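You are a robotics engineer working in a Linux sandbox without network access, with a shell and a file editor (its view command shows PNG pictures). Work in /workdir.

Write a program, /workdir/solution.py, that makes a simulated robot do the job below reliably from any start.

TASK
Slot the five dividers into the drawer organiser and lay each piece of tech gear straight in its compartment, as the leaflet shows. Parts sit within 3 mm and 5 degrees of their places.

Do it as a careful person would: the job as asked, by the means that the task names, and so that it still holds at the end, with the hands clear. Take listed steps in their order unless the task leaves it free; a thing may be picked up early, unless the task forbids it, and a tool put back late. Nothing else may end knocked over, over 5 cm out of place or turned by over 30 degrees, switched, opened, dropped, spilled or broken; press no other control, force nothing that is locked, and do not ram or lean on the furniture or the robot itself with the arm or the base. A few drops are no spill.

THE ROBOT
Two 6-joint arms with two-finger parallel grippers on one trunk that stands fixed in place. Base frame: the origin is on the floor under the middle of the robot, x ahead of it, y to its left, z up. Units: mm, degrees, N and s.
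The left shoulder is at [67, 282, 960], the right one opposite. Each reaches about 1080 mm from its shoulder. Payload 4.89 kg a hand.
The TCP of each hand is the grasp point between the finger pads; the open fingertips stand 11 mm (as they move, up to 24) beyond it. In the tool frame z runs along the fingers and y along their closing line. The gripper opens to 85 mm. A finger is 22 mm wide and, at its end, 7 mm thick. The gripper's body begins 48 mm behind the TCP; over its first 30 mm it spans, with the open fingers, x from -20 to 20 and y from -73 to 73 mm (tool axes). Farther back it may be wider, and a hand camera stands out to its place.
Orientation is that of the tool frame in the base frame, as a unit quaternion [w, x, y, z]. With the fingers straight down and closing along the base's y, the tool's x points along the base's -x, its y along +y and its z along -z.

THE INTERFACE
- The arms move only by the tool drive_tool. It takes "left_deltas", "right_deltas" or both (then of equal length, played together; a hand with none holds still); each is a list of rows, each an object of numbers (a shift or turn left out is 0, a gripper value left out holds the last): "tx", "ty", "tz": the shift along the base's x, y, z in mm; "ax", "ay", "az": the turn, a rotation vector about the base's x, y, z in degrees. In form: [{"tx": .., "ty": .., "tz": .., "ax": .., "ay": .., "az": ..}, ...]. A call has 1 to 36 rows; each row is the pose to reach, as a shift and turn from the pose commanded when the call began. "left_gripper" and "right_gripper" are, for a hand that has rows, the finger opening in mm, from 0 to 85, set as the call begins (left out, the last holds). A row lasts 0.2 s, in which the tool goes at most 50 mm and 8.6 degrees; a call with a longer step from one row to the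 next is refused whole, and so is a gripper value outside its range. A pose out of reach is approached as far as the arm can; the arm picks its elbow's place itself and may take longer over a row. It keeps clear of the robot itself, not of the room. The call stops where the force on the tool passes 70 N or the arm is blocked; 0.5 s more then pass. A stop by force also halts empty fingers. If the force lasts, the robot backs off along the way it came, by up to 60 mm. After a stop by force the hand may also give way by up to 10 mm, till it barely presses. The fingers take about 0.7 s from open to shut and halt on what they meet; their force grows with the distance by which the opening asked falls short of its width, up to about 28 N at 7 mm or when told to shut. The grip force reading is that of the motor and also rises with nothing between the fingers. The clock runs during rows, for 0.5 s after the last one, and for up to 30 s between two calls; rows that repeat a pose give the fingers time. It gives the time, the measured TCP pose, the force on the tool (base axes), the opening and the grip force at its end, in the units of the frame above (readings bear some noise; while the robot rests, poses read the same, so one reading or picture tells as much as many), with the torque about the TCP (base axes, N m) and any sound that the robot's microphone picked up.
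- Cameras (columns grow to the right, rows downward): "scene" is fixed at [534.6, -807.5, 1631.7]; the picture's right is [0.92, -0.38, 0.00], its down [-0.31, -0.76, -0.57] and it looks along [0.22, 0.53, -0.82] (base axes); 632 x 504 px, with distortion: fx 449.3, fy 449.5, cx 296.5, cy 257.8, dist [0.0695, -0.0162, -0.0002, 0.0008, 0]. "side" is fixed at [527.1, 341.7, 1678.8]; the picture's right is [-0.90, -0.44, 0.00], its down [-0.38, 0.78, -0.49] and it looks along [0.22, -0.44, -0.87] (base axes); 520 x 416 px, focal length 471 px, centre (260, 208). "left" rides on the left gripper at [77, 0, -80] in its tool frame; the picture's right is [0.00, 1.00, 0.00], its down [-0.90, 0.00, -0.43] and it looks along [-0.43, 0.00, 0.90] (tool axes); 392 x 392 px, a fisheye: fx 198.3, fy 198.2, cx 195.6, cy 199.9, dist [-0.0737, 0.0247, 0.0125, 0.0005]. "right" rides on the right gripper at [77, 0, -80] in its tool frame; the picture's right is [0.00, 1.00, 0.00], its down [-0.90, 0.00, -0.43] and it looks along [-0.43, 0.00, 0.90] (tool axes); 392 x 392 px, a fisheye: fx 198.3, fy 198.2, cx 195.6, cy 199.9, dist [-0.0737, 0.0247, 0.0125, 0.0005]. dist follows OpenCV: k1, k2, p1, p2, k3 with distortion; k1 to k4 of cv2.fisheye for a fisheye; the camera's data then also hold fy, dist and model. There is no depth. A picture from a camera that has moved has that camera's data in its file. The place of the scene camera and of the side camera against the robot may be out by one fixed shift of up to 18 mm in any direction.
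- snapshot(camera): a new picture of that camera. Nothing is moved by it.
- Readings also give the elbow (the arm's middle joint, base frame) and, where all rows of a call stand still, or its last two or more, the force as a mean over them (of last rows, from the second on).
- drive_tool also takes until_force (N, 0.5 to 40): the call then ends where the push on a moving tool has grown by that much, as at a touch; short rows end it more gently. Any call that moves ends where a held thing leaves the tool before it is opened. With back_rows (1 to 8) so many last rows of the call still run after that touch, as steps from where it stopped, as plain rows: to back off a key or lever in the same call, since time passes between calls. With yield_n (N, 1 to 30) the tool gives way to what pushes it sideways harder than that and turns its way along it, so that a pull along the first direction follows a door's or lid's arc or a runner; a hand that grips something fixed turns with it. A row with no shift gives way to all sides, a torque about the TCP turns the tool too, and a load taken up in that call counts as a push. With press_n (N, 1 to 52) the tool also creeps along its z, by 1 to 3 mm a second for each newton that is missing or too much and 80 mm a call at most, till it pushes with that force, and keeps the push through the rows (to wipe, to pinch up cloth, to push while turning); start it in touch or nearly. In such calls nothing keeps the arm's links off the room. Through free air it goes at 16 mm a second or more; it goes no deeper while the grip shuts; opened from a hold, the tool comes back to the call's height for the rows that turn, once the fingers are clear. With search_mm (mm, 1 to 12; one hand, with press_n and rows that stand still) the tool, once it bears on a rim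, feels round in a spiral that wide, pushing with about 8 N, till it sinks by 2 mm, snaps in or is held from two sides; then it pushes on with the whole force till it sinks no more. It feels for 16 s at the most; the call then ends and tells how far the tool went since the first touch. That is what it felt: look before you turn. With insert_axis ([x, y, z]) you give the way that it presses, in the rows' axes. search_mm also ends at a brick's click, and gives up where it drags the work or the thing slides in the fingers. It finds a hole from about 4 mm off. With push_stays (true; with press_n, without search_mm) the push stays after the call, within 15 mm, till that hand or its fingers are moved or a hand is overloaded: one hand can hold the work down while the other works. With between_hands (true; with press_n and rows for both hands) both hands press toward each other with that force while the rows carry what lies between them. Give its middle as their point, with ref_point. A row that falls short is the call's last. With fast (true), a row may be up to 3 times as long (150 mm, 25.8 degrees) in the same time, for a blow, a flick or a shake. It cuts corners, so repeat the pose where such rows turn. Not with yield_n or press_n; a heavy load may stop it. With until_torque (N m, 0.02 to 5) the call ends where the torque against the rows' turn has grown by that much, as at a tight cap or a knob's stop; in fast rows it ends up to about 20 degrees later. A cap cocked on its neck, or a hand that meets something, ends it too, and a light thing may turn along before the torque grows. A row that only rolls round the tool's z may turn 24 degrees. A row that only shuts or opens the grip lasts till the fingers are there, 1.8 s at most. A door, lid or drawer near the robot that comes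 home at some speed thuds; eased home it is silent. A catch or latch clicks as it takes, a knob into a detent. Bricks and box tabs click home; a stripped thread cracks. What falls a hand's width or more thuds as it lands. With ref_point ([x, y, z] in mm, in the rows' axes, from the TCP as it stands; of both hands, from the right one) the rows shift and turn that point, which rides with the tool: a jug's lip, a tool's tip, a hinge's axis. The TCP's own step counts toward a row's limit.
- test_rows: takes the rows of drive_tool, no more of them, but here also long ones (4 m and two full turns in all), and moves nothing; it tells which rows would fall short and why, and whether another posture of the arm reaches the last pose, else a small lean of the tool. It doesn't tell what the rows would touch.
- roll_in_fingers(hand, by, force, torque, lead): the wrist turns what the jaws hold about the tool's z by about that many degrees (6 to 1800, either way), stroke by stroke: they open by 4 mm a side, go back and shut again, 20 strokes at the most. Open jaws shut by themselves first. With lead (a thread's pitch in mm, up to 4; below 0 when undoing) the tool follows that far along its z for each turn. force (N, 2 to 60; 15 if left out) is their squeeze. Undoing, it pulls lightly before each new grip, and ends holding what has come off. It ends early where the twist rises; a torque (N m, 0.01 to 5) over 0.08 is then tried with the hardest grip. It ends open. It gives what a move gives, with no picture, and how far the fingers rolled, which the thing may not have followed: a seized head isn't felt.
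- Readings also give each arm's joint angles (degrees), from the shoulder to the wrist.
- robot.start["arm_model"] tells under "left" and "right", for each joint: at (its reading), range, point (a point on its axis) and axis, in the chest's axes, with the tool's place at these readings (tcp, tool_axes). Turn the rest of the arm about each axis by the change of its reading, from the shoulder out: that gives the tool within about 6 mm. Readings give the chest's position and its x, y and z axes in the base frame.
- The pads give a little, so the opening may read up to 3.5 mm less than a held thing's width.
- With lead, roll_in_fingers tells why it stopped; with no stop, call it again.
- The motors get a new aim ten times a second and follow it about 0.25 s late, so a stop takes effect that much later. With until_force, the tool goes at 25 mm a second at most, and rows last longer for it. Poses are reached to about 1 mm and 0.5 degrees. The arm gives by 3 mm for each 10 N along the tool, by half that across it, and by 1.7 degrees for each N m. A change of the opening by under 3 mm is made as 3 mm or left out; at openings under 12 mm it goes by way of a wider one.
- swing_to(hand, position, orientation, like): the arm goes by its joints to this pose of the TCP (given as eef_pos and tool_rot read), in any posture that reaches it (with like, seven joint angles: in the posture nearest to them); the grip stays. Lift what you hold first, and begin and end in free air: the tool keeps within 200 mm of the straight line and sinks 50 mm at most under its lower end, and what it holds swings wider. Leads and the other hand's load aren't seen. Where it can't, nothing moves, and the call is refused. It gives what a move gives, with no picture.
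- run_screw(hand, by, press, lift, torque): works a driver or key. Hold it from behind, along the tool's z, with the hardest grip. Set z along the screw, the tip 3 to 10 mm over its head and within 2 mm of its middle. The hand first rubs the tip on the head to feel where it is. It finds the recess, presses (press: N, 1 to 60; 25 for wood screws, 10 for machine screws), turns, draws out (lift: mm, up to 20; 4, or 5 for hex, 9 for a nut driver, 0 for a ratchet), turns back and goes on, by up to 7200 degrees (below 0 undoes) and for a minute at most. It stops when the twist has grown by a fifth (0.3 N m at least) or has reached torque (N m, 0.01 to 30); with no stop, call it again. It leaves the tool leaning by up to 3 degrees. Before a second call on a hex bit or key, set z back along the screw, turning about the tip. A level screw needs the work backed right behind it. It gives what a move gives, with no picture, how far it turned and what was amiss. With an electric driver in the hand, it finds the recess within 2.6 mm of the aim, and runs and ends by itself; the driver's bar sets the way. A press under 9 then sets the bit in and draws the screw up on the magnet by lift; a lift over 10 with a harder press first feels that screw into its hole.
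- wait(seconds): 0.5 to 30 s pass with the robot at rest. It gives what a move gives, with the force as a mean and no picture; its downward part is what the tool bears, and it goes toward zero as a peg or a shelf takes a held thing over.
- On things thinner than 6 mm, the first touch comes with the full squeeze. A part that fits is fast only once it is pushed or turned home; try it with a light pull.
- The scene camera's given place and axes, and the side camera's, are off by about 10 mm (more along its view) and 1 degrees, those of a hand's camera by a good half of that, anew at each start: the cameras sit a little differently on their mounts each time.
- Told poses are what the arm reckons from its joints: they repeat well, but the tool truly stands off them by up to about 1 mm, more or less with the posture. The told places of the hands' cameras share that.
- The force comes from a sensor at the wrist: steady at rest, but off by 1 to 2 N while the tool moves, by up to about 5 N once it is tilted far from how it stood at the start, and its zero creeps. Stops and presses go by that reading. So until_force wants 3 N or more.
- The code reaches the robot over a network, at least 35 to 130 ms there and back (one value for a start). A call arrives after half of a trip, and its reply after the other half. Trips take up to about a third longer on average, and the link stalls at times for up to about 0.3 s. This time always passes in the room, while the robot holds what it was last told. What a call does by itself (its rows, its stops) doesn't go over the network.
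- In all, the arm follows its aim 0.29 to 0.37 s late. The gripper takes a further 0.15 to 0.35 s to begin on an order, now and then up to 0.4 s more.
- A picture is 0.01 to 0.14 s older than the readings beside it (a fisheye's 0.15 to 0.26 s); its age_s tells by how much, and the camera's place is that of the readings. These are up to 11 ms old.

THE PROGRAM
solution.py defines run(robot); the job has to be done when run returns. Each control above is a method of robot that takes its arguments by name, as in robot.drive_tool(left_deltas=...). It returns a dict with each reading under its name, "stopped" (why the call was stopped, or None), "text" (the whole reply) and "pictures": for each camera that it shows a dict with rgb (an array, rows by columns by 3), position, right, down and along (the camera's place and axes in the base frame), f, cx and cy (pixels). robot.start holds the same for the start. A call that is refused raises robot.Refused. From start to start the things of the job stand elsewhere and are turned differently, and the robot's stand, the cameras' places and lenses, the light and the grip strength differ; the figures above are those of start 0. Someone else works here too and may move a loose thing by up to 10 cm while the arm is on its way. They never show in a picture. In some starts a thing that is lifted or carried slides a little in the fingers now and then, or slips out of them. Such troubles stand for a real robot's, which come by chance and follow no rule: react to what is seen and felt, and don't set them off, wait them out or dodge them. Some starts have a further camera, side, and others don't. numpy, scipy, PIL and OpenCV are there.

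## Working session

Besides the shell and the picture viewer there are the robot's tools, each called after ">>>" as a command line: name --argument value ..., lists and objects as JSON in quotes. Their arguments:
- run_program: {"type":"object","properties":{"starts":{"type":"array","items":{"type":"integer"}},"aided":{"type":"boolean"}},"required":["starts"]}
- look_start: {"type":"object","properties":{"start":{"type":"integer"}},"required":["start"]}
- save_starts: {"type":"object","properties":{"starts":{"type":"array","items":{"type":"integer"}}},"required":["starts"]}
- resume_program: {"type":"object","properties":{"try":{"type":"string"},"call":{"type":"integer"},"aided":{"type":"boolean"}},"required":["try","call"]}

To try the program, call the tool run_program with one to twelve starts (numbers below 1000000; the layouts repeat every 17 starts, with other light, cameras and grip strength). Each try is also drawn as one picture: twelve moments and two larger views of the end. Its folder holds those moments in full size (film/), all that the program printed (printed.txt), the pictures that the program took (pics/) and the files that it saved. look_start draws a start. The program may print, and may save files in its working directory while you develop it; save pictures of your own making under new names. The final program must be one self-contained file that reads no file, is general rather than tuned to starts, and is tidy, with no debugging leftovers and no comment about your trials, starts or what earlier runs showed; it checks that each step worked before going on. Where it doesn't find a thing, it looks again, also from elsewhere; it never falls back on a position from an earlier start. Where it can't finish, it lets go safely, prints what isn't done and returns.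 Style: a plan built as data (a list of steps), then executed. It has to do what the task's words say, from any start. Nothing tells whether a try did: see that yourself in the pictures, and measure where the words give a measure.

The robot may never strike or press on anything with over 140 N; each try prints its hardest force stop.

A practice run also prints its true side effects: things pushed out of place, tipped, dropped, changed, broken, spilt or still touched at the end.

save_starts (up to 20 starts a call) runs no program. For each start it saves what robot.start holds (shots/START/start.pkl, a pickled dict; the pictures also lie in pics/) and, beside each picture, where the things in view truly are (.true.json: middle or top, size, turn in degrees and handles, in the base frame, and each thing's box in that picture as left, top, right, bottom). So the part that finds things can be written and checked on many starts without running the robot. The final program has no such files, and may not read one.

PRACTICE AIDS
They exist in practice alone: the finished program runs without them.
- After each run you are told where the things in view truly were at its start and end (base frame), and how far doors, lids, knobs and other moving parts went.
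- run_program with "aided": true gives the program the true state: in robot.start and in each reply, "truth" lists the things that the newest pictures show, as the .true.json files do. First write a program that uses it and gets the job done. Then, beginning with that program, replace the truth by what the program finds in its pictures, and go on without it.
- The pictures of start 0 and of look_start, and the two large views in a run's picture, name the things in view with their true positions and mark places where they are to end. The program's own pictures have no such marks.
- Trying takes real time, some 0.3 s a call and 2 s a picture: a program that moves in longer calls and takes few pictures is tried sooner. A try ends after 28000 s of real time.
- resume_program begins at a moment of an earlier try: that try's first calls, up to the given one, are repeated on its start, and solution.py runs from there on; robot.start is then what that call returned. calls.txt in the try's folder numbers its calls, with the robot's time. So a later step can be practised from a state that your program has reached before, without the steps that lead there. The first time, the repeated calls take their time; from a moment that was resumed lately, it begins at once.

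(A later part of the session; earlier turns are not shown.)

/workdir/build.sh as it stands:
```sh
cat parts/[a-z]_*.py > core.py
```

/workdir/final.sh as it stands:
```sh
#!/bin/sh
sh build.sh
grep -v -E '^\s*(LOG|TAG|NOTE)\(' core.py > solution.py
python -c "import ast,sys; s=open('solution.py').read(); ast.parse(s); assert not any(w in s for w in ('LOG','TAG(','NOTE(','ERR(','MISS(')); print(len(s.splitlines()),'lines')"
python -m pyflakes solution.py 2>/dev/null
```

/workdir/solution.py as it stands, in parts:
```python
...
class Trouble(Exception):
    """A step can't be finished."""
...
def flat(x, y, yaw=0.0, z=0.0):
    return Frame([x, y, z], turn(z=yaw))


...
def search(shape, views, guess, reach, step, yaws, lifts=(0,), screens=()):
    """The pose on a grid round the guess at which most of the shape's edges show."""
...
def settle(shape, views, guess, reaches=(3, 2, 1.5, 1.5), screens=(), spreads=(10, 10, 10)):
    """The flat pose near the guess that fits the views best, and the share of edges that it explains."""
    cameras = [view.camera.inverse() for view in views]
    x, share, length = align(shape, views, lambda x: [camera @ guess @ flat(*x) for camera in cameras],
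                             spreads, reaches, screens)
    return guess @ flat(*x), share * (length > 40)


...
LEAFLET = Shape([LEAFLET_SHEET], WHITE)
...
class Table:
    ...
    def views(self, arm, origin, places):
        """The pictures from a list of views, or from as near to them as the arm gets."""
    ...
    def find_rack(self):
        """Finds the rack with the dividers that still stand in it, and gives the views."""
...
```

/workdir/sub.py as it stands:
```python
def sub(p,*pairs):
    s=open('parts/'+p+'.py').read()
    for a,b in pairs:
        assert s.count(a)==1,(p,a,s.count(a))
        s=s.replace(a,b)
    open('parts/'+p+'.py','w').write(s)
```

```bash
cd /workdir && cat parts/g_job.py
```

```text
# ---------------------------------------------------------------- what is where

CRUISE = 56         # the hand and its load travel at least this high over the table
BEYOND = box((0, 2000), (-300, -60), (-99, 130), 1000)      # the table beyond the outermost piece of gear

# A view is (x, y, height, yaw) of the camera, in some frame on the table.
TRAY_VIEWS = [(0, 0, 320, -75), (-60, 0, 330, 0), (0, 0, 320, 75)]
CALIBRATION_VIEWS = [(20, 0, 250, -150), TRAY_VIEWS[0], (0, -110, 230, 0), (-20, 110, 230, 0), *TRAY_VIEWS[1:],
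                     (20, 0, 250, 150), (-30, 130, 165, 80), (30, 130, 165, -100),
                     (30, -130, 165, -100), (-30, -130, 165, 80)]
RACK_VIEWS = [(0, -40, 226, 150), (-50, 60, 226, 0), (-30, -120, 196, 0)]
SURVEY_VIEWS = [(0, 330, 290, 90), (160, 330, 290, 90), (60, 330, 290, 0)]
SECOND_SURVEY_VIEWS = [(-40, 280, 240, 0), (-20, 430, 240, 0), (130, 420, 240, 60), (190, 290, 240, 120)]
CHECK_VIEWS = [(0, 45, 175, -85), (0, -45, 175, 85)]
HUNT_VIEWS = [(-20, 90, 225, -90), (0, 0, 260, 0), (-90, 0, 225, 0), (-20, -90, 225, 90), (50, 0, 225, 120)]


class Table:
    """What is known of the things on the table, and the steps that find it out."""

    def __init__(self, robot):
        self.right, self.left = self.arms = Arm(robot, "right"), Arm(robot, "left")
        self.dividers, self.gear = dividers(), gear()
        self.tray = self.rack = self.leaflet = self.busy = None
        self.sightings, self.outermost, self.seated = [], 0, True

    def known(self, but=None):
        return [thing for thing in self.dividers + self.gear if thing.pose and thing is not but]

    def in_tray(self, pose):
        return TRAY.solids[0].depth(self.tray.inverse()(pose.p) * [1, 1, 0]) < 0.1

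    def scene(self, but, exact=False):
        """All that is in the way of a hand that moves one thing. Nothing is known of the table beyond the gear."""
        fixed = ((TRAY_WALLS, self.tray), (RACK_PARTS, self.rack), ([LEAFLET_STAND], self.leaflet))
        return Scene([(solid, frame) for solids, frame in fixed for solid in solids]
                     + [(solid, thing.pose) for thing in self.known(but)
                        for solid in (thing.body if exact else [thing.bulk])],
                     [(solid, self.tray) for solid in GROUNDS] + [(RACK_PARTS[1], self.rack)],
                     [(BEYOND, flat(0, min(self.outermost, self.tray.p[1] - 400), 0, TABLE))])

    # ---- getting about

    def use(self, arm):
        """Parks the other arm, so that this one has the table to itself."""
        if self.busy is not arm:
            self.park(self.left if arm is self.right else self.right)
            self.busy = arm

    def park(self, arm):
        self.travel(arm, Frame([500, arm.side * 500, TABLE + 250], tool_axes(0)), 120)

    def travel(self, arm, goal, height=CRUISE, **options):
        """Rises, crosses the table, round the leaflet if need be, and comes down to the goal."""
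        def raised(pose):
            return arm.within(pose.shifted(max(0, top - pose(outline)[:, 2].min()) * UP))

        top = max([TABLE + height] + [thing.pose(thing.skin)[:, 2].max() + 10 for thing in self.known()])
        outline, speed = arm.outline(), 1 if arm.load is None else 0.7
        route = [raised(arm.aim), raised(goal)]
        leaflet = [(LEAFLET_STAND, self.leaflet)] if self.leaflet else []
        if any(clearance(pose(outline), leaflet) < 12 for pose in arm.line(*route)[:-1]):
            lane = self.leaflet.p[0] - 200
            route[1:1] = [pose.shifted([min(0, lane - pose.p[0]), 0, 0]) for pose in route]
        crossing = [raised(pose) for start, end in zip(route, route[1:]) for pose in arm.line(start, end, 0.99 * speed)]
        arm.go(route[0], route[0], *crossing, route[-1], goal, **options)

    def views(self, arm, origin, places):
        """The pictures from a list of views, or from as near to them as the arm gets."""
        self.use(arm)
        views = []
        for x, y, height, yaw in places:
            spot, yaw = origin([x, y, 0]), origin.yaw + yaw
            heading = arm.posture(arm.viewpoint(spot, height, yaw))[0]
            pose = arm.viewpoint(spot, height, heading + np.clip(wrap(yaw - heading), -160, 160))
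            self.travel(arm, pose, opening=85 if arm.load is None else None)
            views.append(arm.look(self.tray))
        return views

    # ---- finding the organiser and the rack

    def find_tray(self, arm):
        """Roughly where the organiser stands."""
        origin = Frame(self.tray.p if self.tray else (730, -160, TABLE))
        for x, y in ((-50, 0), (-50, -100), (-50, 100), (-110, 0)):
            view, = self.views(arm, origin, [(x, y, 320, 0)])
            guess = search(TRAY, [view], origin @ flat(x + 50, y), (104, 168), 8, range(-24, 25, 3), range(-27, 28, 9))
            camera = view.camera.inverse()
            if align(TRAY, [view], lambda x: [camera @ guess @ nudge(x)], (9, 9, 9, 2, 2, 2), (6, 4, 3, 2))[1] > 0.65:
                return guess.at_height(origin.p[2])
        raise Trouble("the organiser wasn't found")

    def feel_floor(self, arm, tray):
        """The organiser's frame, at the height at which the shut fingers feel its floor."""
        over = Frame(tray([-50, 110 * arm.side, 90]), tool_axes(0))
        arm.go(arm.within(over.shifted(70 * UP)), over, over.shifted(-35 * UP), opening=0)
        for _ in range(3):
            felt = arm.feel(over.shifted(-78 * UP), 4)
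            level = arm.pose.p[2] - tip_length(0) - FLOOR
            if felt and abs(level - TABLE) < 4:
                arm.go(over, rest=0)
                return tray.at_height(level)
        raise Trouble("the organiser's floor wasn't felt")

    def take_bearings(self, arm):
        """Calibrates the hand's camera on the organiser's rim, and makes both arms agree on where that stands."""
        for _ in range(3):
            TAG("calibrate")
            guess = self.feel_floor(arm, self.find_tray(arm))
            heading = arm.posture(Frame(guess.p, DOWN))[0]
            places = [(x, y + 30 * arm.side, z, heading + yaw) for x, y, z, yaw in CALIBRATION_VIEWS]
            mount, tray, share = calibrate(TRAY, self.views(arm, guess, places), guess)
            LOG(arm.name, mount.p.round(2), rotvec(mount.R).round(2), tray.p.round(2), round(tray.yaw, 2), share)
            if share > 0.8:
                arm.mount, self.tray = mount, self.tray or tray
                if offset(tray, self.tray)[0] < 5:
                    return arm.correct(self.tray @ tray.inverse())
                self.follow_tray(self.right)
        raise Trouble(f"the {arm.name} camera couldn't be calibrated")

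    def follow_tray(self, arm):
        """Finds the organiser anew."""
        TAG("tray")
        guess = self.find_tray(arm)
        views = self.views(arm, guess, TRAY_VIEWS)
        tray, share = settle(TRAY, views, search(TRAY, views, guess, 30, 3, range(-4, 5)), (4, 3, 2, 1.5, 1.5))
        LOG("  TRAY", (self.tray.inverse() @ tray).p.round(1), round((self.tray.inverse() @ tray).yaw, 2), round(share, 2))
        if share < 0.6:
            raise Setback("the organiser wasn't seen clearly")
        self.shift_tray(tray)

    def shift_tray(self, tray):
        """Takes the organiser, with all that is in it, to stand here."""
        for thing in self.known():
            if self.in_tray(thing.pose):
                thing.pose = tray @ self.tray.inverse() @ thing.pose
        self.tray = tray

    def tray_in(self, views):
        """Where the views show the organiser, or None if that isn't where it was."""
        tray, share = settle(TRAY, views, self.tray, (4, 3, 2, 1.5))
        LOG("  tray", (self.tray.inverse() @ tray).p.round(1), round((self.tray.inverse() @ tray).yaw, 2), round(share, 2))
        shift, angle = offset(tray, self.tray)
        return tray if share > 0.6 and shift + 2 * angle < (2 if views[1:] else 2.5) else None

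    def find_rack(self):
        """Finds the rack with the dividers that still stand in it, and gives the views."""
        TAG("rack")
        racked = [divider for divider in self.dividers if divider.slot]
        shape, views, guess = rack_shape(racked), [], self.rack or self.tray @ flat(160, 0, -90, FLOOR)
        for aside, enough in ((0, 0.78), (-80, 0.72), (80, 0.62)):
            views += self.views(self.right, guess @ flat(aside, -abs(aside) / 2, 90), RACK_VIEWS)
            rack = search(shape, views, guess, (130, abs(aside) + 52), 4, range(-12, 13, 2))
            rack, share = settle(shape, views, rack, (4, 3, 2, 1.5))
            LOG("rack", (guess.inverse() @ rack).p.round(1), round((guess.inverse() @ rack).yaw, 2), round(share, 2))
            if share > enough:
                self.rack = rack
                for divider in racked:
                    divider.pose = rack @ divider.slot
                return views
        for divider in racked if self.rack else ():
            divider.slot, divider.last, divider.pose = None, self.rack(divider.slot.p), None
        raise Setback("the rack wasn't found")

    def find_leaflet(self):
        """Finds the rack, and the leaflet that stands behind it."""
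        views = self.find_rack()
        screens = [(divider.bulk, divider.pose) for divider in self.dividers]
        guess = search(LEAFLET, views, flat(990, self.tray.p[1], 0, self.tray.p[2]), (40, 150), 5, (-3, 0, 3), screens=screens)
        self.leaflet, share = settle(LEAFLET, views, guess, (6, 4, 3, 2), screens)
        LOG("leaflet", self.leaflet.p.round(1), round(self.leaflet.yaw, 2), share)

    # ---- finding the loose things

    def survey(self, arm, places):
        """Looks on the arm's side of the organiser for the gear, unless all is found."""
        if not all(thing.pose for thing in self.gear):
            TAG("survey")
            views = self.views(arm, self.tray, [(x, y * arm.side, z, yaw * arm.side) for x, y, z, yaw in places])
            self.sightings += candidates(self.gear, views, self.tray([110, arm.side * 370, 0]), (270, 210))
            poses = assign(self.sightings)
            for thing in self.gear:
                thing.pose, thing.last = poses.get(thing), self.tray.p
            self.outermost = min((pose.p[1] for pose in poses.values()), default=0)
            LOG("survey", [thing.name for thing in self.gear if not thing.pose], [ERR(thing, thing.pose, 3) for thing in poses])

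    def sight(self, thing, grasp):
        """Looks straight down on a piece of gear that stands on the table."""
        TAG("top " + thing.name)
        arm, before = grasp.arm, thing.pose
        yaw, heading = split((before @ grasp.take).R)[0], arm.posture(before @ grasp.take)[0]
        if np.linalg.norm((arm.viewpoint(before.p, 170, yaw) @ CAMERA_IN_TOOL).p[:2] - before.p[:2]) > 15:
            yaw = heading + np.copysign(140, wrap(yaw - heading))
        view, = self.views(arm, Frame(before.p), [(0, 0, 170, yaw)])
        pose, belief = pinpoint(thing, [view], before, 12, range(-9, 10, 3))
        LOG("  sight", (before.inverse() @ pose).p.round(1), round((before.inverse() @ pose).yaw, 1), round(belief, 2), round(colour_fill(thing, [view], pose), 2), "truth", ERR(thing, pose))
        NOTE(pose=(pose.p, pose.R))
        if belief < 0.45:
            raise Setback("it isn't where it was")
        check_top(thing, [view], pose)
        thing.pose, face = pose, np.multiply(*top_pattern(thing, view, pose))
        if thing.face is None and not thing.tumbled and face.std() > 1.8:
            thing.face = face

    def miss(self, thing):
        """How far the thing lies from its place, as a share of what the task allows."""
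        if not thing.pose or not thing.upright or abs(thing.pose.p[2] - self.tray.p[2] - FLOOR) > 1:
            return np.inf
        shift, angle = offset(thing.pose, self.tray @ thing.place, thing.period)
        return max(shift / 3, angle / 5)

    def grid_shows(self, views, seen, spot):
        """Whether the dividers round a spot show at their proper height, with the organiser moved by seen."""
        return all(settle(divider.crest, views, seen @ divider.pose, (1.5, 1.5), spreads=(0.5, 0.5, 0.1))[1] > 0.45
                   for divider in self.dividers if clearance([spot], [(divider.bulk, divider.pose)], 70) < 62)

    def inspect(self, thing, arm):
        """Measures a thing in the organiser against the rim in the same pictures, from more sides if it seems off."""
        for places in (CHECK_VIEWS, CHECK_VIEWS + HUNT_VIEWS):
            TAG("check " + thing.name)
            views = self.views(arm, thing.pose, places)
            tray = self.tray_in(views)
            if tray:
                self.shift_tray(halfway(self.tray, tray))
            else:
                self.follow_tray(arm)
            seen = tray @ self.tray.inverse() if tray else Frame()
            self.seated &= bool(thing.crest) or self.grid_shows(views, seen, thing.pose.p)
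            pose, belief = settle(thing.crest, views, seen @ thing.pose) if thing.crest else \
                pinpoint(thing, views, seen @ thing.pose, 6, (-4, 0, 4), self.scene(thing).obstacles)
            NOTE(pose=(thing.pose.p, thing.pose.R))
            LOG("  check", len(views), (seen @ self.tray @ thing.place).inverse()(pose.p)[:2].round(1), round(wrap(pose.yaw - (seen @ self.tray @ thing.place).yaw, thing.period), 1), round(belief, 2), "truth", MISS(thing))
            if belief > 0.45:
                check_top(thing, views, pose)
                thing.pose = seen.inverse() @ pose
                if tray and self.miss(thing) < 0.5:
                    return
        if belief <= 0.45:
            raise Setback("it doesn't lie as it was put")

    def likeliest(self, thing, views, spot):
        """The thing's likeliest pose, in any attitude, near the spot, and its merit. Known things count for less."""
        scene = self.scene(thing)
        for view in views:
            view.discount([(Shape(TRAY_WALLS), self.tray), (Shape(RACK_PARTS), self.rack)]
                          + [(other.shape, other.pose) for other in self.known(thing)])
            view.blank(LEAFLET_SHEET, self.leaflet)
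        guesses = divider_guesses(thing, views, spot, scene) if thing.crest else \
            rummage(thing, thing.shape, thing.size, views, spot, scene)
        return best_pose(thing, views, guesses, self.scene(thing, exact=True))

    def hunt(self, thing):
        """Finds a thing in whatever attitude it lies, looking first where it was last."""
        spots = [self.tray([x, y, 0]) for x in (-30, 170) for y in range(-450, 451, 180)]
        spots.sort(key=lambda spot: np.linalg.norm(spot - thing.last))
        found = []
        for spot in [np.r_[thing.last[:2], self.tray.p[2]], *spots]:
            arm = min(self.arms, key=lambda arm: np.linalg.norm(arm.base - spot))
            TAG("lost " + thing.name)
            views = self.views(arm, Frame([min(spot[0], self.leaflet.p[0] - 90), *spot[1:]]), HUNT_VIEWS)
            NOTE(at=(spot, np.eye(3)), world=[(t.name, t.pose.p, t.pose.R) for t in self.known()], rack=(self.rack.p, self.rack.R), leaflet=(self.leaflet.p, self.leaflet.R))
            if np.linalg.norm(spot - self.tray.p) < 260 and not self.tray_in(views):
                self.follow_tray(arm)
            found.append(self.likeliest(thing, views, spot))
            LOG("  hunt", spot.round(), "->", self.tray.inverse()(found[-1][0](thing.middle)).round(1), found[-1][0].R[2].round(2), round(found[-1][0].yaw), "merit", round(found[-1][1], 2), "truth", ERR(thing, found[-1][0]))
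            pose, merit = max(found, key=lambda fit: fit[1])
            if merit > 0.92 - 0.018 * len(found):
                thing.pose = pose
                thing.tumbled = thing.face is not None or not thing.upright
                return
        raise Trouble("it wasn't found")
```

```bash
cd /workdir && cat parts/h_job.py
```

```text
# ---------------------------------------------------------------- the job

ATTEMPTS = 12
ROOM = 45       # how far the organiser is drawn away from a divider that has fallen behind it


class Job(Table):
    """The steps that move things."""
    held = None     # the grasp by which the busy arm holds its load
    drawn = False   # whether the organiser has been drawn away from the rack

    # ---- choosing the next move

    def free_spots(self, scene):
        """The roomiest spot on the table on each side of the organiser."""
        def merit(spot):
            room = np.linalg.norm(edges - spot.p[:2], axis=1).min()
            return min(room, 110) - np.linalg.norm(spot.p - self.tray.p) / 20

        edges = np.vstack([frame(solid.points)[:, :2] for solid, frame in scene.obstacles])
        grid = list(itertools.product(range(680, 861, 15), range(240, 391, 15)))
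        return [max((flat(x, self.tray.p[1] + side * y, 0, self.tray.p[2]) for x, y in grid), key=merit)
                for side in (-1, 1)]

    def rests(self, thing, scene, turns):
        """The poses on the free spots, turned in these ways, in which the thing lies firmly and has room."""
        poses = [spot @ Frame(np.abs(axes[2]) @ thing.size / 2 * UP - axes @ thing.middle, axes)
                 for spot in self.free_spots(scene) for axes in turns if np.abs(axes[2]) @ thing.size < 45]
        return [pose for pose in poses if clearance(pose(thing.skin), scene.obstacles) > 8]

    def anywhere(self, thing, scene):
        """(cost, pose) for every way to lay the thing down on the table; a divider lies flat there."""
        turns = [axes for axes in CUBE_TURNS if not thing.crest or axes[2, 1]]
        goals = [(2 - 2 * pose.R[2, 2], pose) for pose in self.rests(thing, scene, turns)]
        return sorted(goals, key=lambda goal: goal[0])

    def choose(self, thing):
        """The best move, if any, towards the thing's place: straight there, or by the table or the other hand."""
        def cheapest(moves):
            return min(filter(None, moves), key=lambda move: move.cost, default=None)

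        def carry(thing, grasps, goals):
            return cheapest(best_carry(arm, thing, grasps, goals, scene) for arm in self.arms)

        scene, upright = self.scene(thing), upright_grasps(thing)
        home = [(0, self.tray @ thing.place @ flat(0, 0, yaw)) for yaw in range(0, 360, thing.period)]
        move, goals = carry(thing, upright, home), home
        if not thing.crest and self.miss(thing) < 8:
            return move
        if not thing.crest and (not move or move.cost > 4):
            rests = self.rests(thing, scene, [turn(z=yaw) for yaw in range(0, 360, 90)])
            onwards = [(carry(replace(thing, pose=pose), upright, home), pose) for pose in rests]
            goals = sorted(((onward.cost + 2.5, pose) for onward, pose in onwards if onward), key=lambda goal: goal[0])
            move = cheapest([move, carry(thing, upright, goals)])
        if move and (thing.upright or move.cost < 12):
            return move
        lying, spot = lying_grasps(thing), self.tray([0, 290, 0])
        exchanges = [best_exchange(giver, taker, thing, lying, goals, scene, spot)
                     for giver, taker in (self.arms, self.arms[::-1])]
        return cheapest(exchanges) or move or carry(thing, lying, self.anywhere(thing, scene))

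    # ---- handling one thing

    def grip(self, thing, grasp, tool, leeway=3.5):
        """Goes in along the fingers and closes them on the thing."""
        arm = grasp.arm
        thing.slot = None
        met = arm.feel(tool, 5) and arm.feel(tool, 11) and np.linalg.norm(arm.pose.p - tool.p) > 2
        if not met:
            arm.set_fingers(max(0, grasp.width - (4.5 if thing.soft else 10)))
        LOG("  closed", met, (arm.pose.p - tool.p).round(1), arm.opening, round(grasp.width, 1), arm.squeeze)
        if met or not max(2, grasp.width - 4) < arm.opening < grasp.width + leeway:
            thing.tried += (tool,)
            arm.withdraw(grasp.opening)
            raise Setback("the fingers met something" if met else "the fingers didn't close on it")
        arm.load, self.held = grasp.hold.inverse()(thing.bulk.points), grasp

    def pick(self, thing, grasp, wary):
        """Lifts the thing; if wary, only after a last look has shown it still in its place."""
        arm, tool = grasp.arm, thing.pose @ grasp.take
        self.use(arm)
        self.travel(arm, arm.within(tool @ Frame([0, 0, 45 / tool.R[2, 2]])), opening=grasp.opening, rest=4)
        if wary:
            TAG("hover " + thing.name)
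            pose, share = settle(thing.crest or thing.shape, [arm.look(self.tray)], thing.pose, (5, 4, 3, 2))
            LOG("  hover", (thing.pose.inverse() @ pose).p.round(1), round(offset(pose, thing.pose)[1], 1), round(share, 2))
            NOTE(pose=(thing.pose.p, thing.pose.R))
            if share < 0.45 or offset(pose, thing.pose)[0] > 5:
                raise Moved("it seems to have been moved")
        self.grip(thing, grasp, tool)
        way = max(thing.pose.R[:, 2], -thing.pose.R[:, 2], key=UP.dot)
        thing.pose = thing.last = None
        arm.go(arm.within(tool.shifted(30 * (way if thing.crest and way[2] > 0.95 else UP))), speed=0.3, rest=0)

    def hand_over(self, thing, move):
        first, second = move.grasps
        giver, taker, tool = first.arm, second.arm, move.meeting @ second.hold
        self.travel(giver, move.meeting @ first.hold, 100)
        try:
            self.travel(taker, tool @ Frame([0, 0, -160]), 120, opening=second.opening)
            taker.go(tool @ Frame([0, 0, -45]))
            self.grip(thing, second, tool, 7)
        except Setback:
            taker.withdraw(second.opening, 110)
            self.park(taker)
            raise
        giver.withdraw(first.width + 20, 140)
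        self.use(taker)

    def bring_over(self, thing, place):
        """Carries the thing over a place in the organiser, following that if it has moved. Gives goal and view."""
        arm = self.busy
        for last in (False, True):
            if leaving(self.held, arm, self.tray @ place, self.scene(thing)) == np.inf:
                raise Setback("the organiser has been moved out of reach")
            self.travel(arm, (self.tray @ place @ self.held.hold).shifted(42 * UP), rest=4)
            TAG("over " + thing.name)
            view = arm.look(self.tray)
            NOTE(hold=(self.held.hold.p, self.held.hold.R))
            LOG("  over", ERR(thing, arm.pose @ self.held.hold.inverse()), (arm.pose.p - (self.tray @ place @ self.held.hold).p).round(1), rotvec(arm.pose.R @ (self.tray @ place @ self.held.hold).R.T).round(2))
            if last or self.tray_in([view]):
                return self.tray @ place, view
            self.follow_tray(arm)

    def lower(self, goal, force):
        """Feels the way down with the thing in the hand, and gives the height over the goal at which it bears."""
        arm, tool = self.busy, goal @ self.held.hold
        for _ in range(2):
            arm.feel(tool.shifted(-5 * UP), force)
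            LOG("  down", (arm.pose.p - tool.p).round(1), arm.opening)
            if arm.pose.p[2] < tool.p[2] + 2.5:
                break
        return arm.pose.p[2] - tool.p[2]

    def release(self, thing, goal):
        """Lets go, with the fingers no wider than there is room for, or they would jam and lift the dividers."""
        arm, width, obstacles = self.busy, self.busy.opening, self.scene(thing).obstacles
        rooms = [hand_clearance(goal @ self.held.hold @ flat(0, y), width, obstacles) for y in (0, -1, 1)]
        arm.load = None
        if max(rooms) < 1.3:
            # The opening can't change by less than 3 mm, so a narrow one is reached from a wider one.
            arm.set_fingers(width + 6)
            arm.set_fingers(width + 0.9)
            LOG("  narrow", arm.opening, arm.squeeze)
        for _ in range(3):
            if arm.squeeze > 0.45 or arm.opening < width + 0.15:
                arm.set_fingers(arm.opening + np.clip(2 * rooms[0] - 1, 2.6, 4.5))
        LOG("  release", width, np.round(rooms, 1), arm.opening, arm.squeeze)
        arm.back_off()
        thing.pose, thing.last = goal if goal.R[2, 2] > 0.99 else None, goal.p

    def set_down(self, thing, goal):
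        """Lowers the thing in the hand onto the goal till it bears, and lets go."""
        if self.in_tray(goal):
            goal, _ = self.bring_over(thing, self.tray.inverse() @ goal)
        else:
            self.travel(self.busy, (goal @ self.held.hold).shifted(42 * UP))
        if self.lower(goal, 4) > 14 and self.in_tray(goal):
            raise Setback("it doesn't go all the way down")
        self.release(thing, goal)

    def slot_in(self, divider, goal):
        """Slots the divider in one end after the other, shaking it a little so that each finds its gap."""
        def trace(steps, **options):
            """Each step: shift along, shift aside, height of the first end, height of the second."""
            self.busy.go(*[goal @ Frame([end * along, aside, (first + second) / 2],
                                        turn(y=end * np.degrees((second - first) / divider.size[0]))) @ self.held.hold
                           for along, aside, first, second in steps], rest=0, **options)

        place = self.tray.inverse() @ goal
        for end, play in ((1, 1.5), (-1, 2.2), (1, 3)):
            goal, view = self.bring_over(divider, place)
            shifts = [settle(shape, [view], pose, (5, 4, 3, 2, 1.5), spreads=(3, 3, 0.001))[0].p - pose.p
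                      for shape, pose in ((TRAY, self.tray), (divider.crest, view.tool @ self.held.hold.inverse()))]
            LOG("  shifts", (np.array(shifts) @ goal.R)[:, :2].round(1).tolist())
            goal = goal.shifted(np.subtract(*np.clip(shifts, -3, 3)))
            shake = [(play * swing, 27.5 - k * 0.9) for k, swing in enumerate((1, -1, 0.8, -0.6, 0.3, 0))]
            trace([(-play - 0.5, 0, 36, 40), (-play - 0.5, 0, 27.5, 38), (play, 0, 27.5, 37)]
                  + [(play, aside, height, 36) for aside, height in shake] + [(play, 0, 23, 28)]
                  + [(play / 2, aside, 23, height) for aside, height in shake], speed=0.035)
            if self.lower(goal, 6) < 11:
                self.release(divider, self.tray @ place)
                return self.follow_tray(self.busy)
            # A caught end has turned the divider in the fingers. Dabbing each end on the rim levels it.
            dabs = [(along, 0, height, height) for along in (5, -5) for height in (50, 28.5, 50)]
            trace([(0, 0, 50, 50), *dabs], speed=0.1)
        raise Setback("it doesn't go all the way down")

    def rake(self, thing, stuck=False):
        """Draws a thing to the middle of its room. Tells whether it found a way.

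        If it is stuck, the fingers hook over a side that is free and draw it off the one that it lies
        against, or else draw it square against a side.
        """
        def run(way):
            return next((step for step in np.arange(0.5, 60, 0.5)
                         if clearance(skin + step * way, scene.obstacles) < min(gap, 0) - 0.3), 60)

        scene, skin, (lying, size) = self.scene(thing), thing.pose(thing.bulk.points), thing.lying(thing.pose)
        yaw, gap = (thing.pose @ lying).yaw, clearance(skin, scene.obstacles)
        skew = wrap(yaw - self.tray.yaw, 90) * self.in_tray(thing.pose)
        along, across, _ = turn(z=yaw - skew).T
        shifts = sorted((way * (run(way) - run(-way)) / 2 for way in (across, along)), key=np.linalg.norm, reverse=True)
        if thing.crest:
            outward = (thing.pose(thing.middle) - self.rack.p) / 4
            shifts += [way * run(way) for way in sorted((along, -along), key=lambda way: -run(way) - way @ outward)]
        strokes = [(shift, shift) for shift in shifts if np.linalg.norm(shift) > 1.2]
        if stuck:
            strokes = [(way, shift + way * min(run(way), 0.7 * np.linalg.norm(shift))) for _, shift in strokes
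                       for way in sorted(np.cross([UP, -UP], unit(shift)), key=run, reverse=True)]
            swing = size[0] / 2 * np.sin(np.radians(abs(skew)))
            strokes += [(way, way * (run(way) + swing)) for way in sorted((across, -across), key=run) if abs(skew) > 3]
        for (way, shift), arm in itertools.product(strokes, self.arms):
            tool = rake_pose(arm, thing, way, scene)
            if tool and thing.tries(tool) < 2:
                LOG("  rake", arm.name, shift.round(1), tool.p.round(1))
                self.use(arm)
                self.travel(arm, tool.shifted(10 * UP), opening=0, rest=4)
                arm.feel(tool.shifted(-8 * UP), 3)
                arm.go(arm.aim.shifted(-1.2 * UP), rest=0)
                arm.go(arm.aim.shifted(shift), speed=0.05)
                arm.back_off()
                thing.pose, thing.last, thing.tried = None, thing.pose.p, (*thing.tried, tool)
                return True
        return False

    def press_dividers(self):
        """Presses on the crossings of the dividers with shut fingers, till all are felt to be down."""
        arm, self.seated = self.right, True
        self.use(arm)
        for force in (12, 20, 30):
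            heights = []
            for y, x in itertools.product(NOTCHES, (-24, 24)):
                tool = self.tray @ Frame([x, y, FLOOR + 28 + tip_length(0)], tool_axes(0))
                self.travel(arm, tool.shifted(24 * UP), opening=0)
                arm.feel(tool.shifted(-9 * UP), force)
                heights.append(arm.pose.p[2] - tool.p[2])
            arm.back_off()
            LOG("  press", np.round(heights, 1))
            rise = max(heights) if max(heights) > 1.5 else 0
            for divider in self.dividers:
                divider.pose = (self.tray @ divider.place).shifted(rise * UP)
            if not rise:
                return
        raise Trouble("the dividers don't go all the way down")

    def slide_tray(self, distance):
        """Takes the organiser by its near wall and slides it this far towards the rack."""
        arm, tool = self.right, self.tray @ tool_on((-118, 32, 4, 18), 90, 0, 0)
        self.use(arm)
        self.travel(arm, tool.shifted(25 * UP), opening=24)
        if not arm.feel(tool, 6):
            arm.set_fingers(0)
        gripped = 2 < arm.opening < 8
        if gripped:
            arm.go(tool.shifted(distance * self.tray.R[:, 0]), speed=0.08)
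            self.drawn = distance < 0
        LOG("  slide", distance, arm.opening)
        arm.withdraw(24)
        self.follow_tray(arm)
        if not gripped:
            raise Setback("the fingers didn't close on the organiser's wall")

    def return_tray(self):
        if self.drawn:
            self.slide_tray(min(ROOM, self.tray.inverse()(self.rack.p)[0] - 148))

    def advance(self, thing, wary):
        """Makes one move that brings the thing nearer to its place."""
        if thing.slot:
            self.find_rack()
        elif thing.crest and not self.drawn and BEHIND_TRAY.depth(self.tray.inverse()(thing.pose(thing.middle))) < 0:
            thing.pose, thing.last = None, thing.pose(thing.middle)
            return self.slide_tray(-ROOM)
        move = self.choose(thing)
        standing = move and thing.upright and not self.in_tray(thing.pose)
        if standing and not thing.crest:
            self.sight(thing, move.grasps[0])
            move = self.choose(thing)
        awkward = not move or move.cost > (4 if self.miss(thing) < 8 else 16)
        if awkward and self.rake(thing) or not move and self.rake(thing, stuck=True):
            return
        if not move:
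            raise Trouble("no way to take it was found")
        LOG(thing.name, [(g.arm.name, float(round(g.opening, 1)), np.round(np.hstack(split((pose @ g.take).R))).tolist(), g.take.p.round(1).tolist()) for g, pose in zip(move.grasps, (thing.pose, move.goal))], "cost", round(move.cost, 1), "to", self.tray.inverse()(move.goal.p).round(), move.goal.R[2].round(1))
        self.pick(thing, move.grasps[0], wary and standing)
        if move.meeting:
            self.hand_over(thing, move)
        inside = self.in_tray(move.goal)
        (self.slot_in if inside and thing.crest else self.set_down)(thing, move.goal)
        if inside:
            self.inspect(thing, self.busy)

    def recover(self, thing):
        """After a setback: lays on the table what is still held, lifts the hand and forgets how the thing lies."""
        arm, scene = self.busy, self.scene(thing)
        if arm.load is not None:
            with suppress(Setback):
                costs = [(cost + leaving(self.held, arm, goal, scene), goal)
                         for cost, goal in self.anywhere(thing, scene)]
                cost, goal = min(costs, key=lambda way: way[0], default=(np.inf, None))
                if cost < np.inf:
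                    return self.set_down(thing, goal)
            self.let_go(arm)
        if thing.pose:
            thing.pose, thing.last = None, thing.pose(thing.middle)
        elif thing.last is None:
            thing.last = arm.pose.p
        arm.go(arm.within(arm.aim.at_height(max(arm.aim.p[2], TABLE + 140))))

    def let_go(self, arm):
        """Lowers what the hand holds till it bears on something, and lets go."""
        with suppress(Setback):
            if arm.load is not None:
                any(arm.feel(arm.aim.at_height(TABLE), 4) for _ in range(3))
                arm.withdraw(arm.opening + 4)

    def put_in(self, thing, check=False):
        """Moves the thing till it is seen to lie in its place; with check, it is first looked at afresh."""
        wary, enough = True, 0.9 if thing.crest else 0.8 if check else 0.7
        for attempt in range(ATTEMPTS):
            try:
                if not thing.pose and not thing.slot:
                    self.hunt(thing)
                elif check and attempt == 0 and self.in_tray(thing.pose):
                    self.inspect(thing, self.right)
                if not self.seated:
                    with suppress(Trouble):
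                        self.press_dividers()
                miss = self.miss(thing)
                if miss < enough:
                    if thing.crest:
                        thing.pose = self.tray @ thing.place
                    return
                enough = min(enough + 0.1 * (miss < 2), 0.95)
                self.advance(thing, wary)
                wary = True
            except Setback as setback:
                print(f"{thing.name}: {setback}")
                LOG("  SETBACK", setback)
                wary = not isinstance(setback, Moved)
                self.recover(thing)
        raise Trouble("too many attempts have failed")

    def stand_back(self):
        for arm in self.arms:
            self.let_go(arm)
            with suppress(Setback):
                self.park(arm)


def plan(job):
    """The steps, each as (what it does, whether the later ones need it, method, arguments)."""
    return [
        ("calibrate the right hand", True, job.take_bearings, job.right),
        ("find the dividers", True, job.find_leaflet),
        ("find the gear on the right", True, job.survey, job.right, SURVEY_VIEWS),
        ("calibrate the left hand", True, job.take_bearings, job.left),
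        ("find the gear on the left", True, job.survey, job.left, SURVEY_VIEWS),
        *[("look again for missing gear", False, job.survey, arm, SECOND_SURVEY_VIEWS) for arm in job.arms[::-1]],
        *[step for thing in job.dividers for step in (
            (f"slot in {thing.name}", True, job.put_in, thing),
            ("put the organiser back if it made room", False, job.return_tray))],
        ("press the dividers home", False, job.press_dividers),
        *[(f"lay in the {thing.name}", False, job.put_in, thing) for thing in job.gear],
        ("check that the dividers are still down", False, job.press_dividers),
        *[(f"check the {thing.name}", False, job.put_in, thing, True) for thing in job.gear],
    ]


def run(robot):
    job = Job(robot)
    for what, needed, step, *arguments in plan(job):
        try:
            step(*arguments)
        except (Trouble, robot.Refused) as trouble:
            print(f"Couldn't {what}: {trouble}")
            LOG("  GAVE UP", what, trouble)
            if needed:
                break
            job.stand_back()
    job.stand_back()
    undone = [thing.name for thing in job.dividers + job.gear if job.miss(thing) > 1]
    print("Not in place: " + ", ".join(undone) if undone else "All is in place.")
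```

```bash
cd /workdir; cat sub.py; grep -h "leaflet" runs/04*/log.txt | head -20
```

```text
def sub(p,*pairs):
    s=open('parts/'+p+'.py').read()
    for a,b in pairs:
        assert s.count(a)==1,(p,a,s.count(a))
        s=s.replace(a,b)
    open('parts/'+p+'.py','w').write(s)
[38] leaflet [1001.8 -218.3  740. ] -0.13 0.8804676970708823
[38] leaflet [1001.4 -212.4  739.5] -0.02 0.7759475304049293
[38] leaflet [1000.9 -113.5  739.4] -0.1 0.8364378283254554
[38] leaflet [1003.  -116.   739.5] 0.11 0.9142097155172255
[38] leaflet [1001.2 -215.5  739.4] 0.01 0.9226364319819542
[38] leaflet [1001.  -113.6  739.4] -0.07 0.8571485388773753
[38] leaflet [1003.1 -113.6  740.3] -0.07 0.8980044500035107
[38] leaflet [1001.6 -213.1  739.2] -0.07 0.7992283467378669
[38] leaflet [1001.2 -215.7  739.5] 0.02 0.9445674016017439
[38] leaflet [1002.1 -215.7  739.4] -0.12 0.9077697069745118
[38] leaflet [1002.2 -101.9  739.4] -0.1 0.8054643126046159
[38] leaflet [1003.1 -199.1  739.4] 0.19 0.8732884997946376
[38] leaflet [1001.2 -213.2  739.3] -0.14 0.8176032751872556
[38] leaflet [1003.3 -199.1  739.4] 0.19 0.851352629308921
[38] leaflet [1003.  -198.9  739.1] 0.19 0.8429312516318169
```

```bash
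cd /workdir && grep -n "^class .*\(Trouble\|Setback\|Exception\)" -A2 parts/*.py && python - <<'E'
from sub import sub
sub('g_job',('''        views = self.find_rack()
        screens = [(divider.bulk, divider.pose) for divider in self.dividers]
        guess = search(LEAFLET, views, flat(990, self.tray.p[1], 0, self.tray.p[2]), (40, 150), 5, (-3, 0, 3), screens=screens)
        self.leaflet, share = settle(LEAFLET, views, guess, (6, 4, 3, 2), screens)
        LOG("leaflet", self.leaflet.p.round(1), round(self.leaflet.yaw, 2), share)
''','''        views, guess = self.find_rack(), flat(990, self.tray.p[1], 0, self.tray.p[2])
        screens = [(divider.bulk, divider.pose) for divider in self.dividers]
        for places, enough in (([], 0.6), ([(90, -120, 300, 0)], 0.5), ([(90, 120, 300, 0)], 0.35)):
            views += self.views(self.right, self.tray, places)
            leaflet = search(LEAFLET, views, guess, (40, 150), 5, (-3, 0, 3), screens=screens)
            leaflet, share = settle(LEAFLET, views, leaflet, (6, 4, 3, 2), screens)
            LOG("leaflet", leaflet.p.round(1), round(leaflet.yaw, 2), share)
            if share > enough:
                self.leaflet = leaflet
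                return
        raise Trouble("the leaflet wasn't found")
'''))
E
sh final.sh; awk 'length>120' solution.py | wc -l; time python t32.py 35 48 50
```

```text
parts/a_geometry.py:22:class Trouble(Exception):
parts/a_geometry.py-23-    """A step can't be finished."""
parts/a_geometry.py-24-
--
parts/a_geometry.py:26:class Setback(Trouble):
parts/a_geometry.py-27-    """An attempt has failed, but another may work."""
parts/a_geometry.py-28-
--
parts/a_geometry.py:30:class Moved(Setback):
parts/a_geometry.py-31-    """A thing seems to have left its place while the hand came."""
parts/a_geometry.py-32-
1844 lines
0
35 short divider 3 15 ([63, 4, 11], 89, -114.0) merit 1.25 e1 t89 y-114
48 phone clamp 18 ([3, 52, 38], 73, 8.0) merit 0.82 e2 t73 y-172
50 action camera 25 ([19, -37, 19], 90, 4.0) merit 1.22 e2 t90 y4
real	1m1.907s
user	1m4.474s
sys	0m0.962s
```

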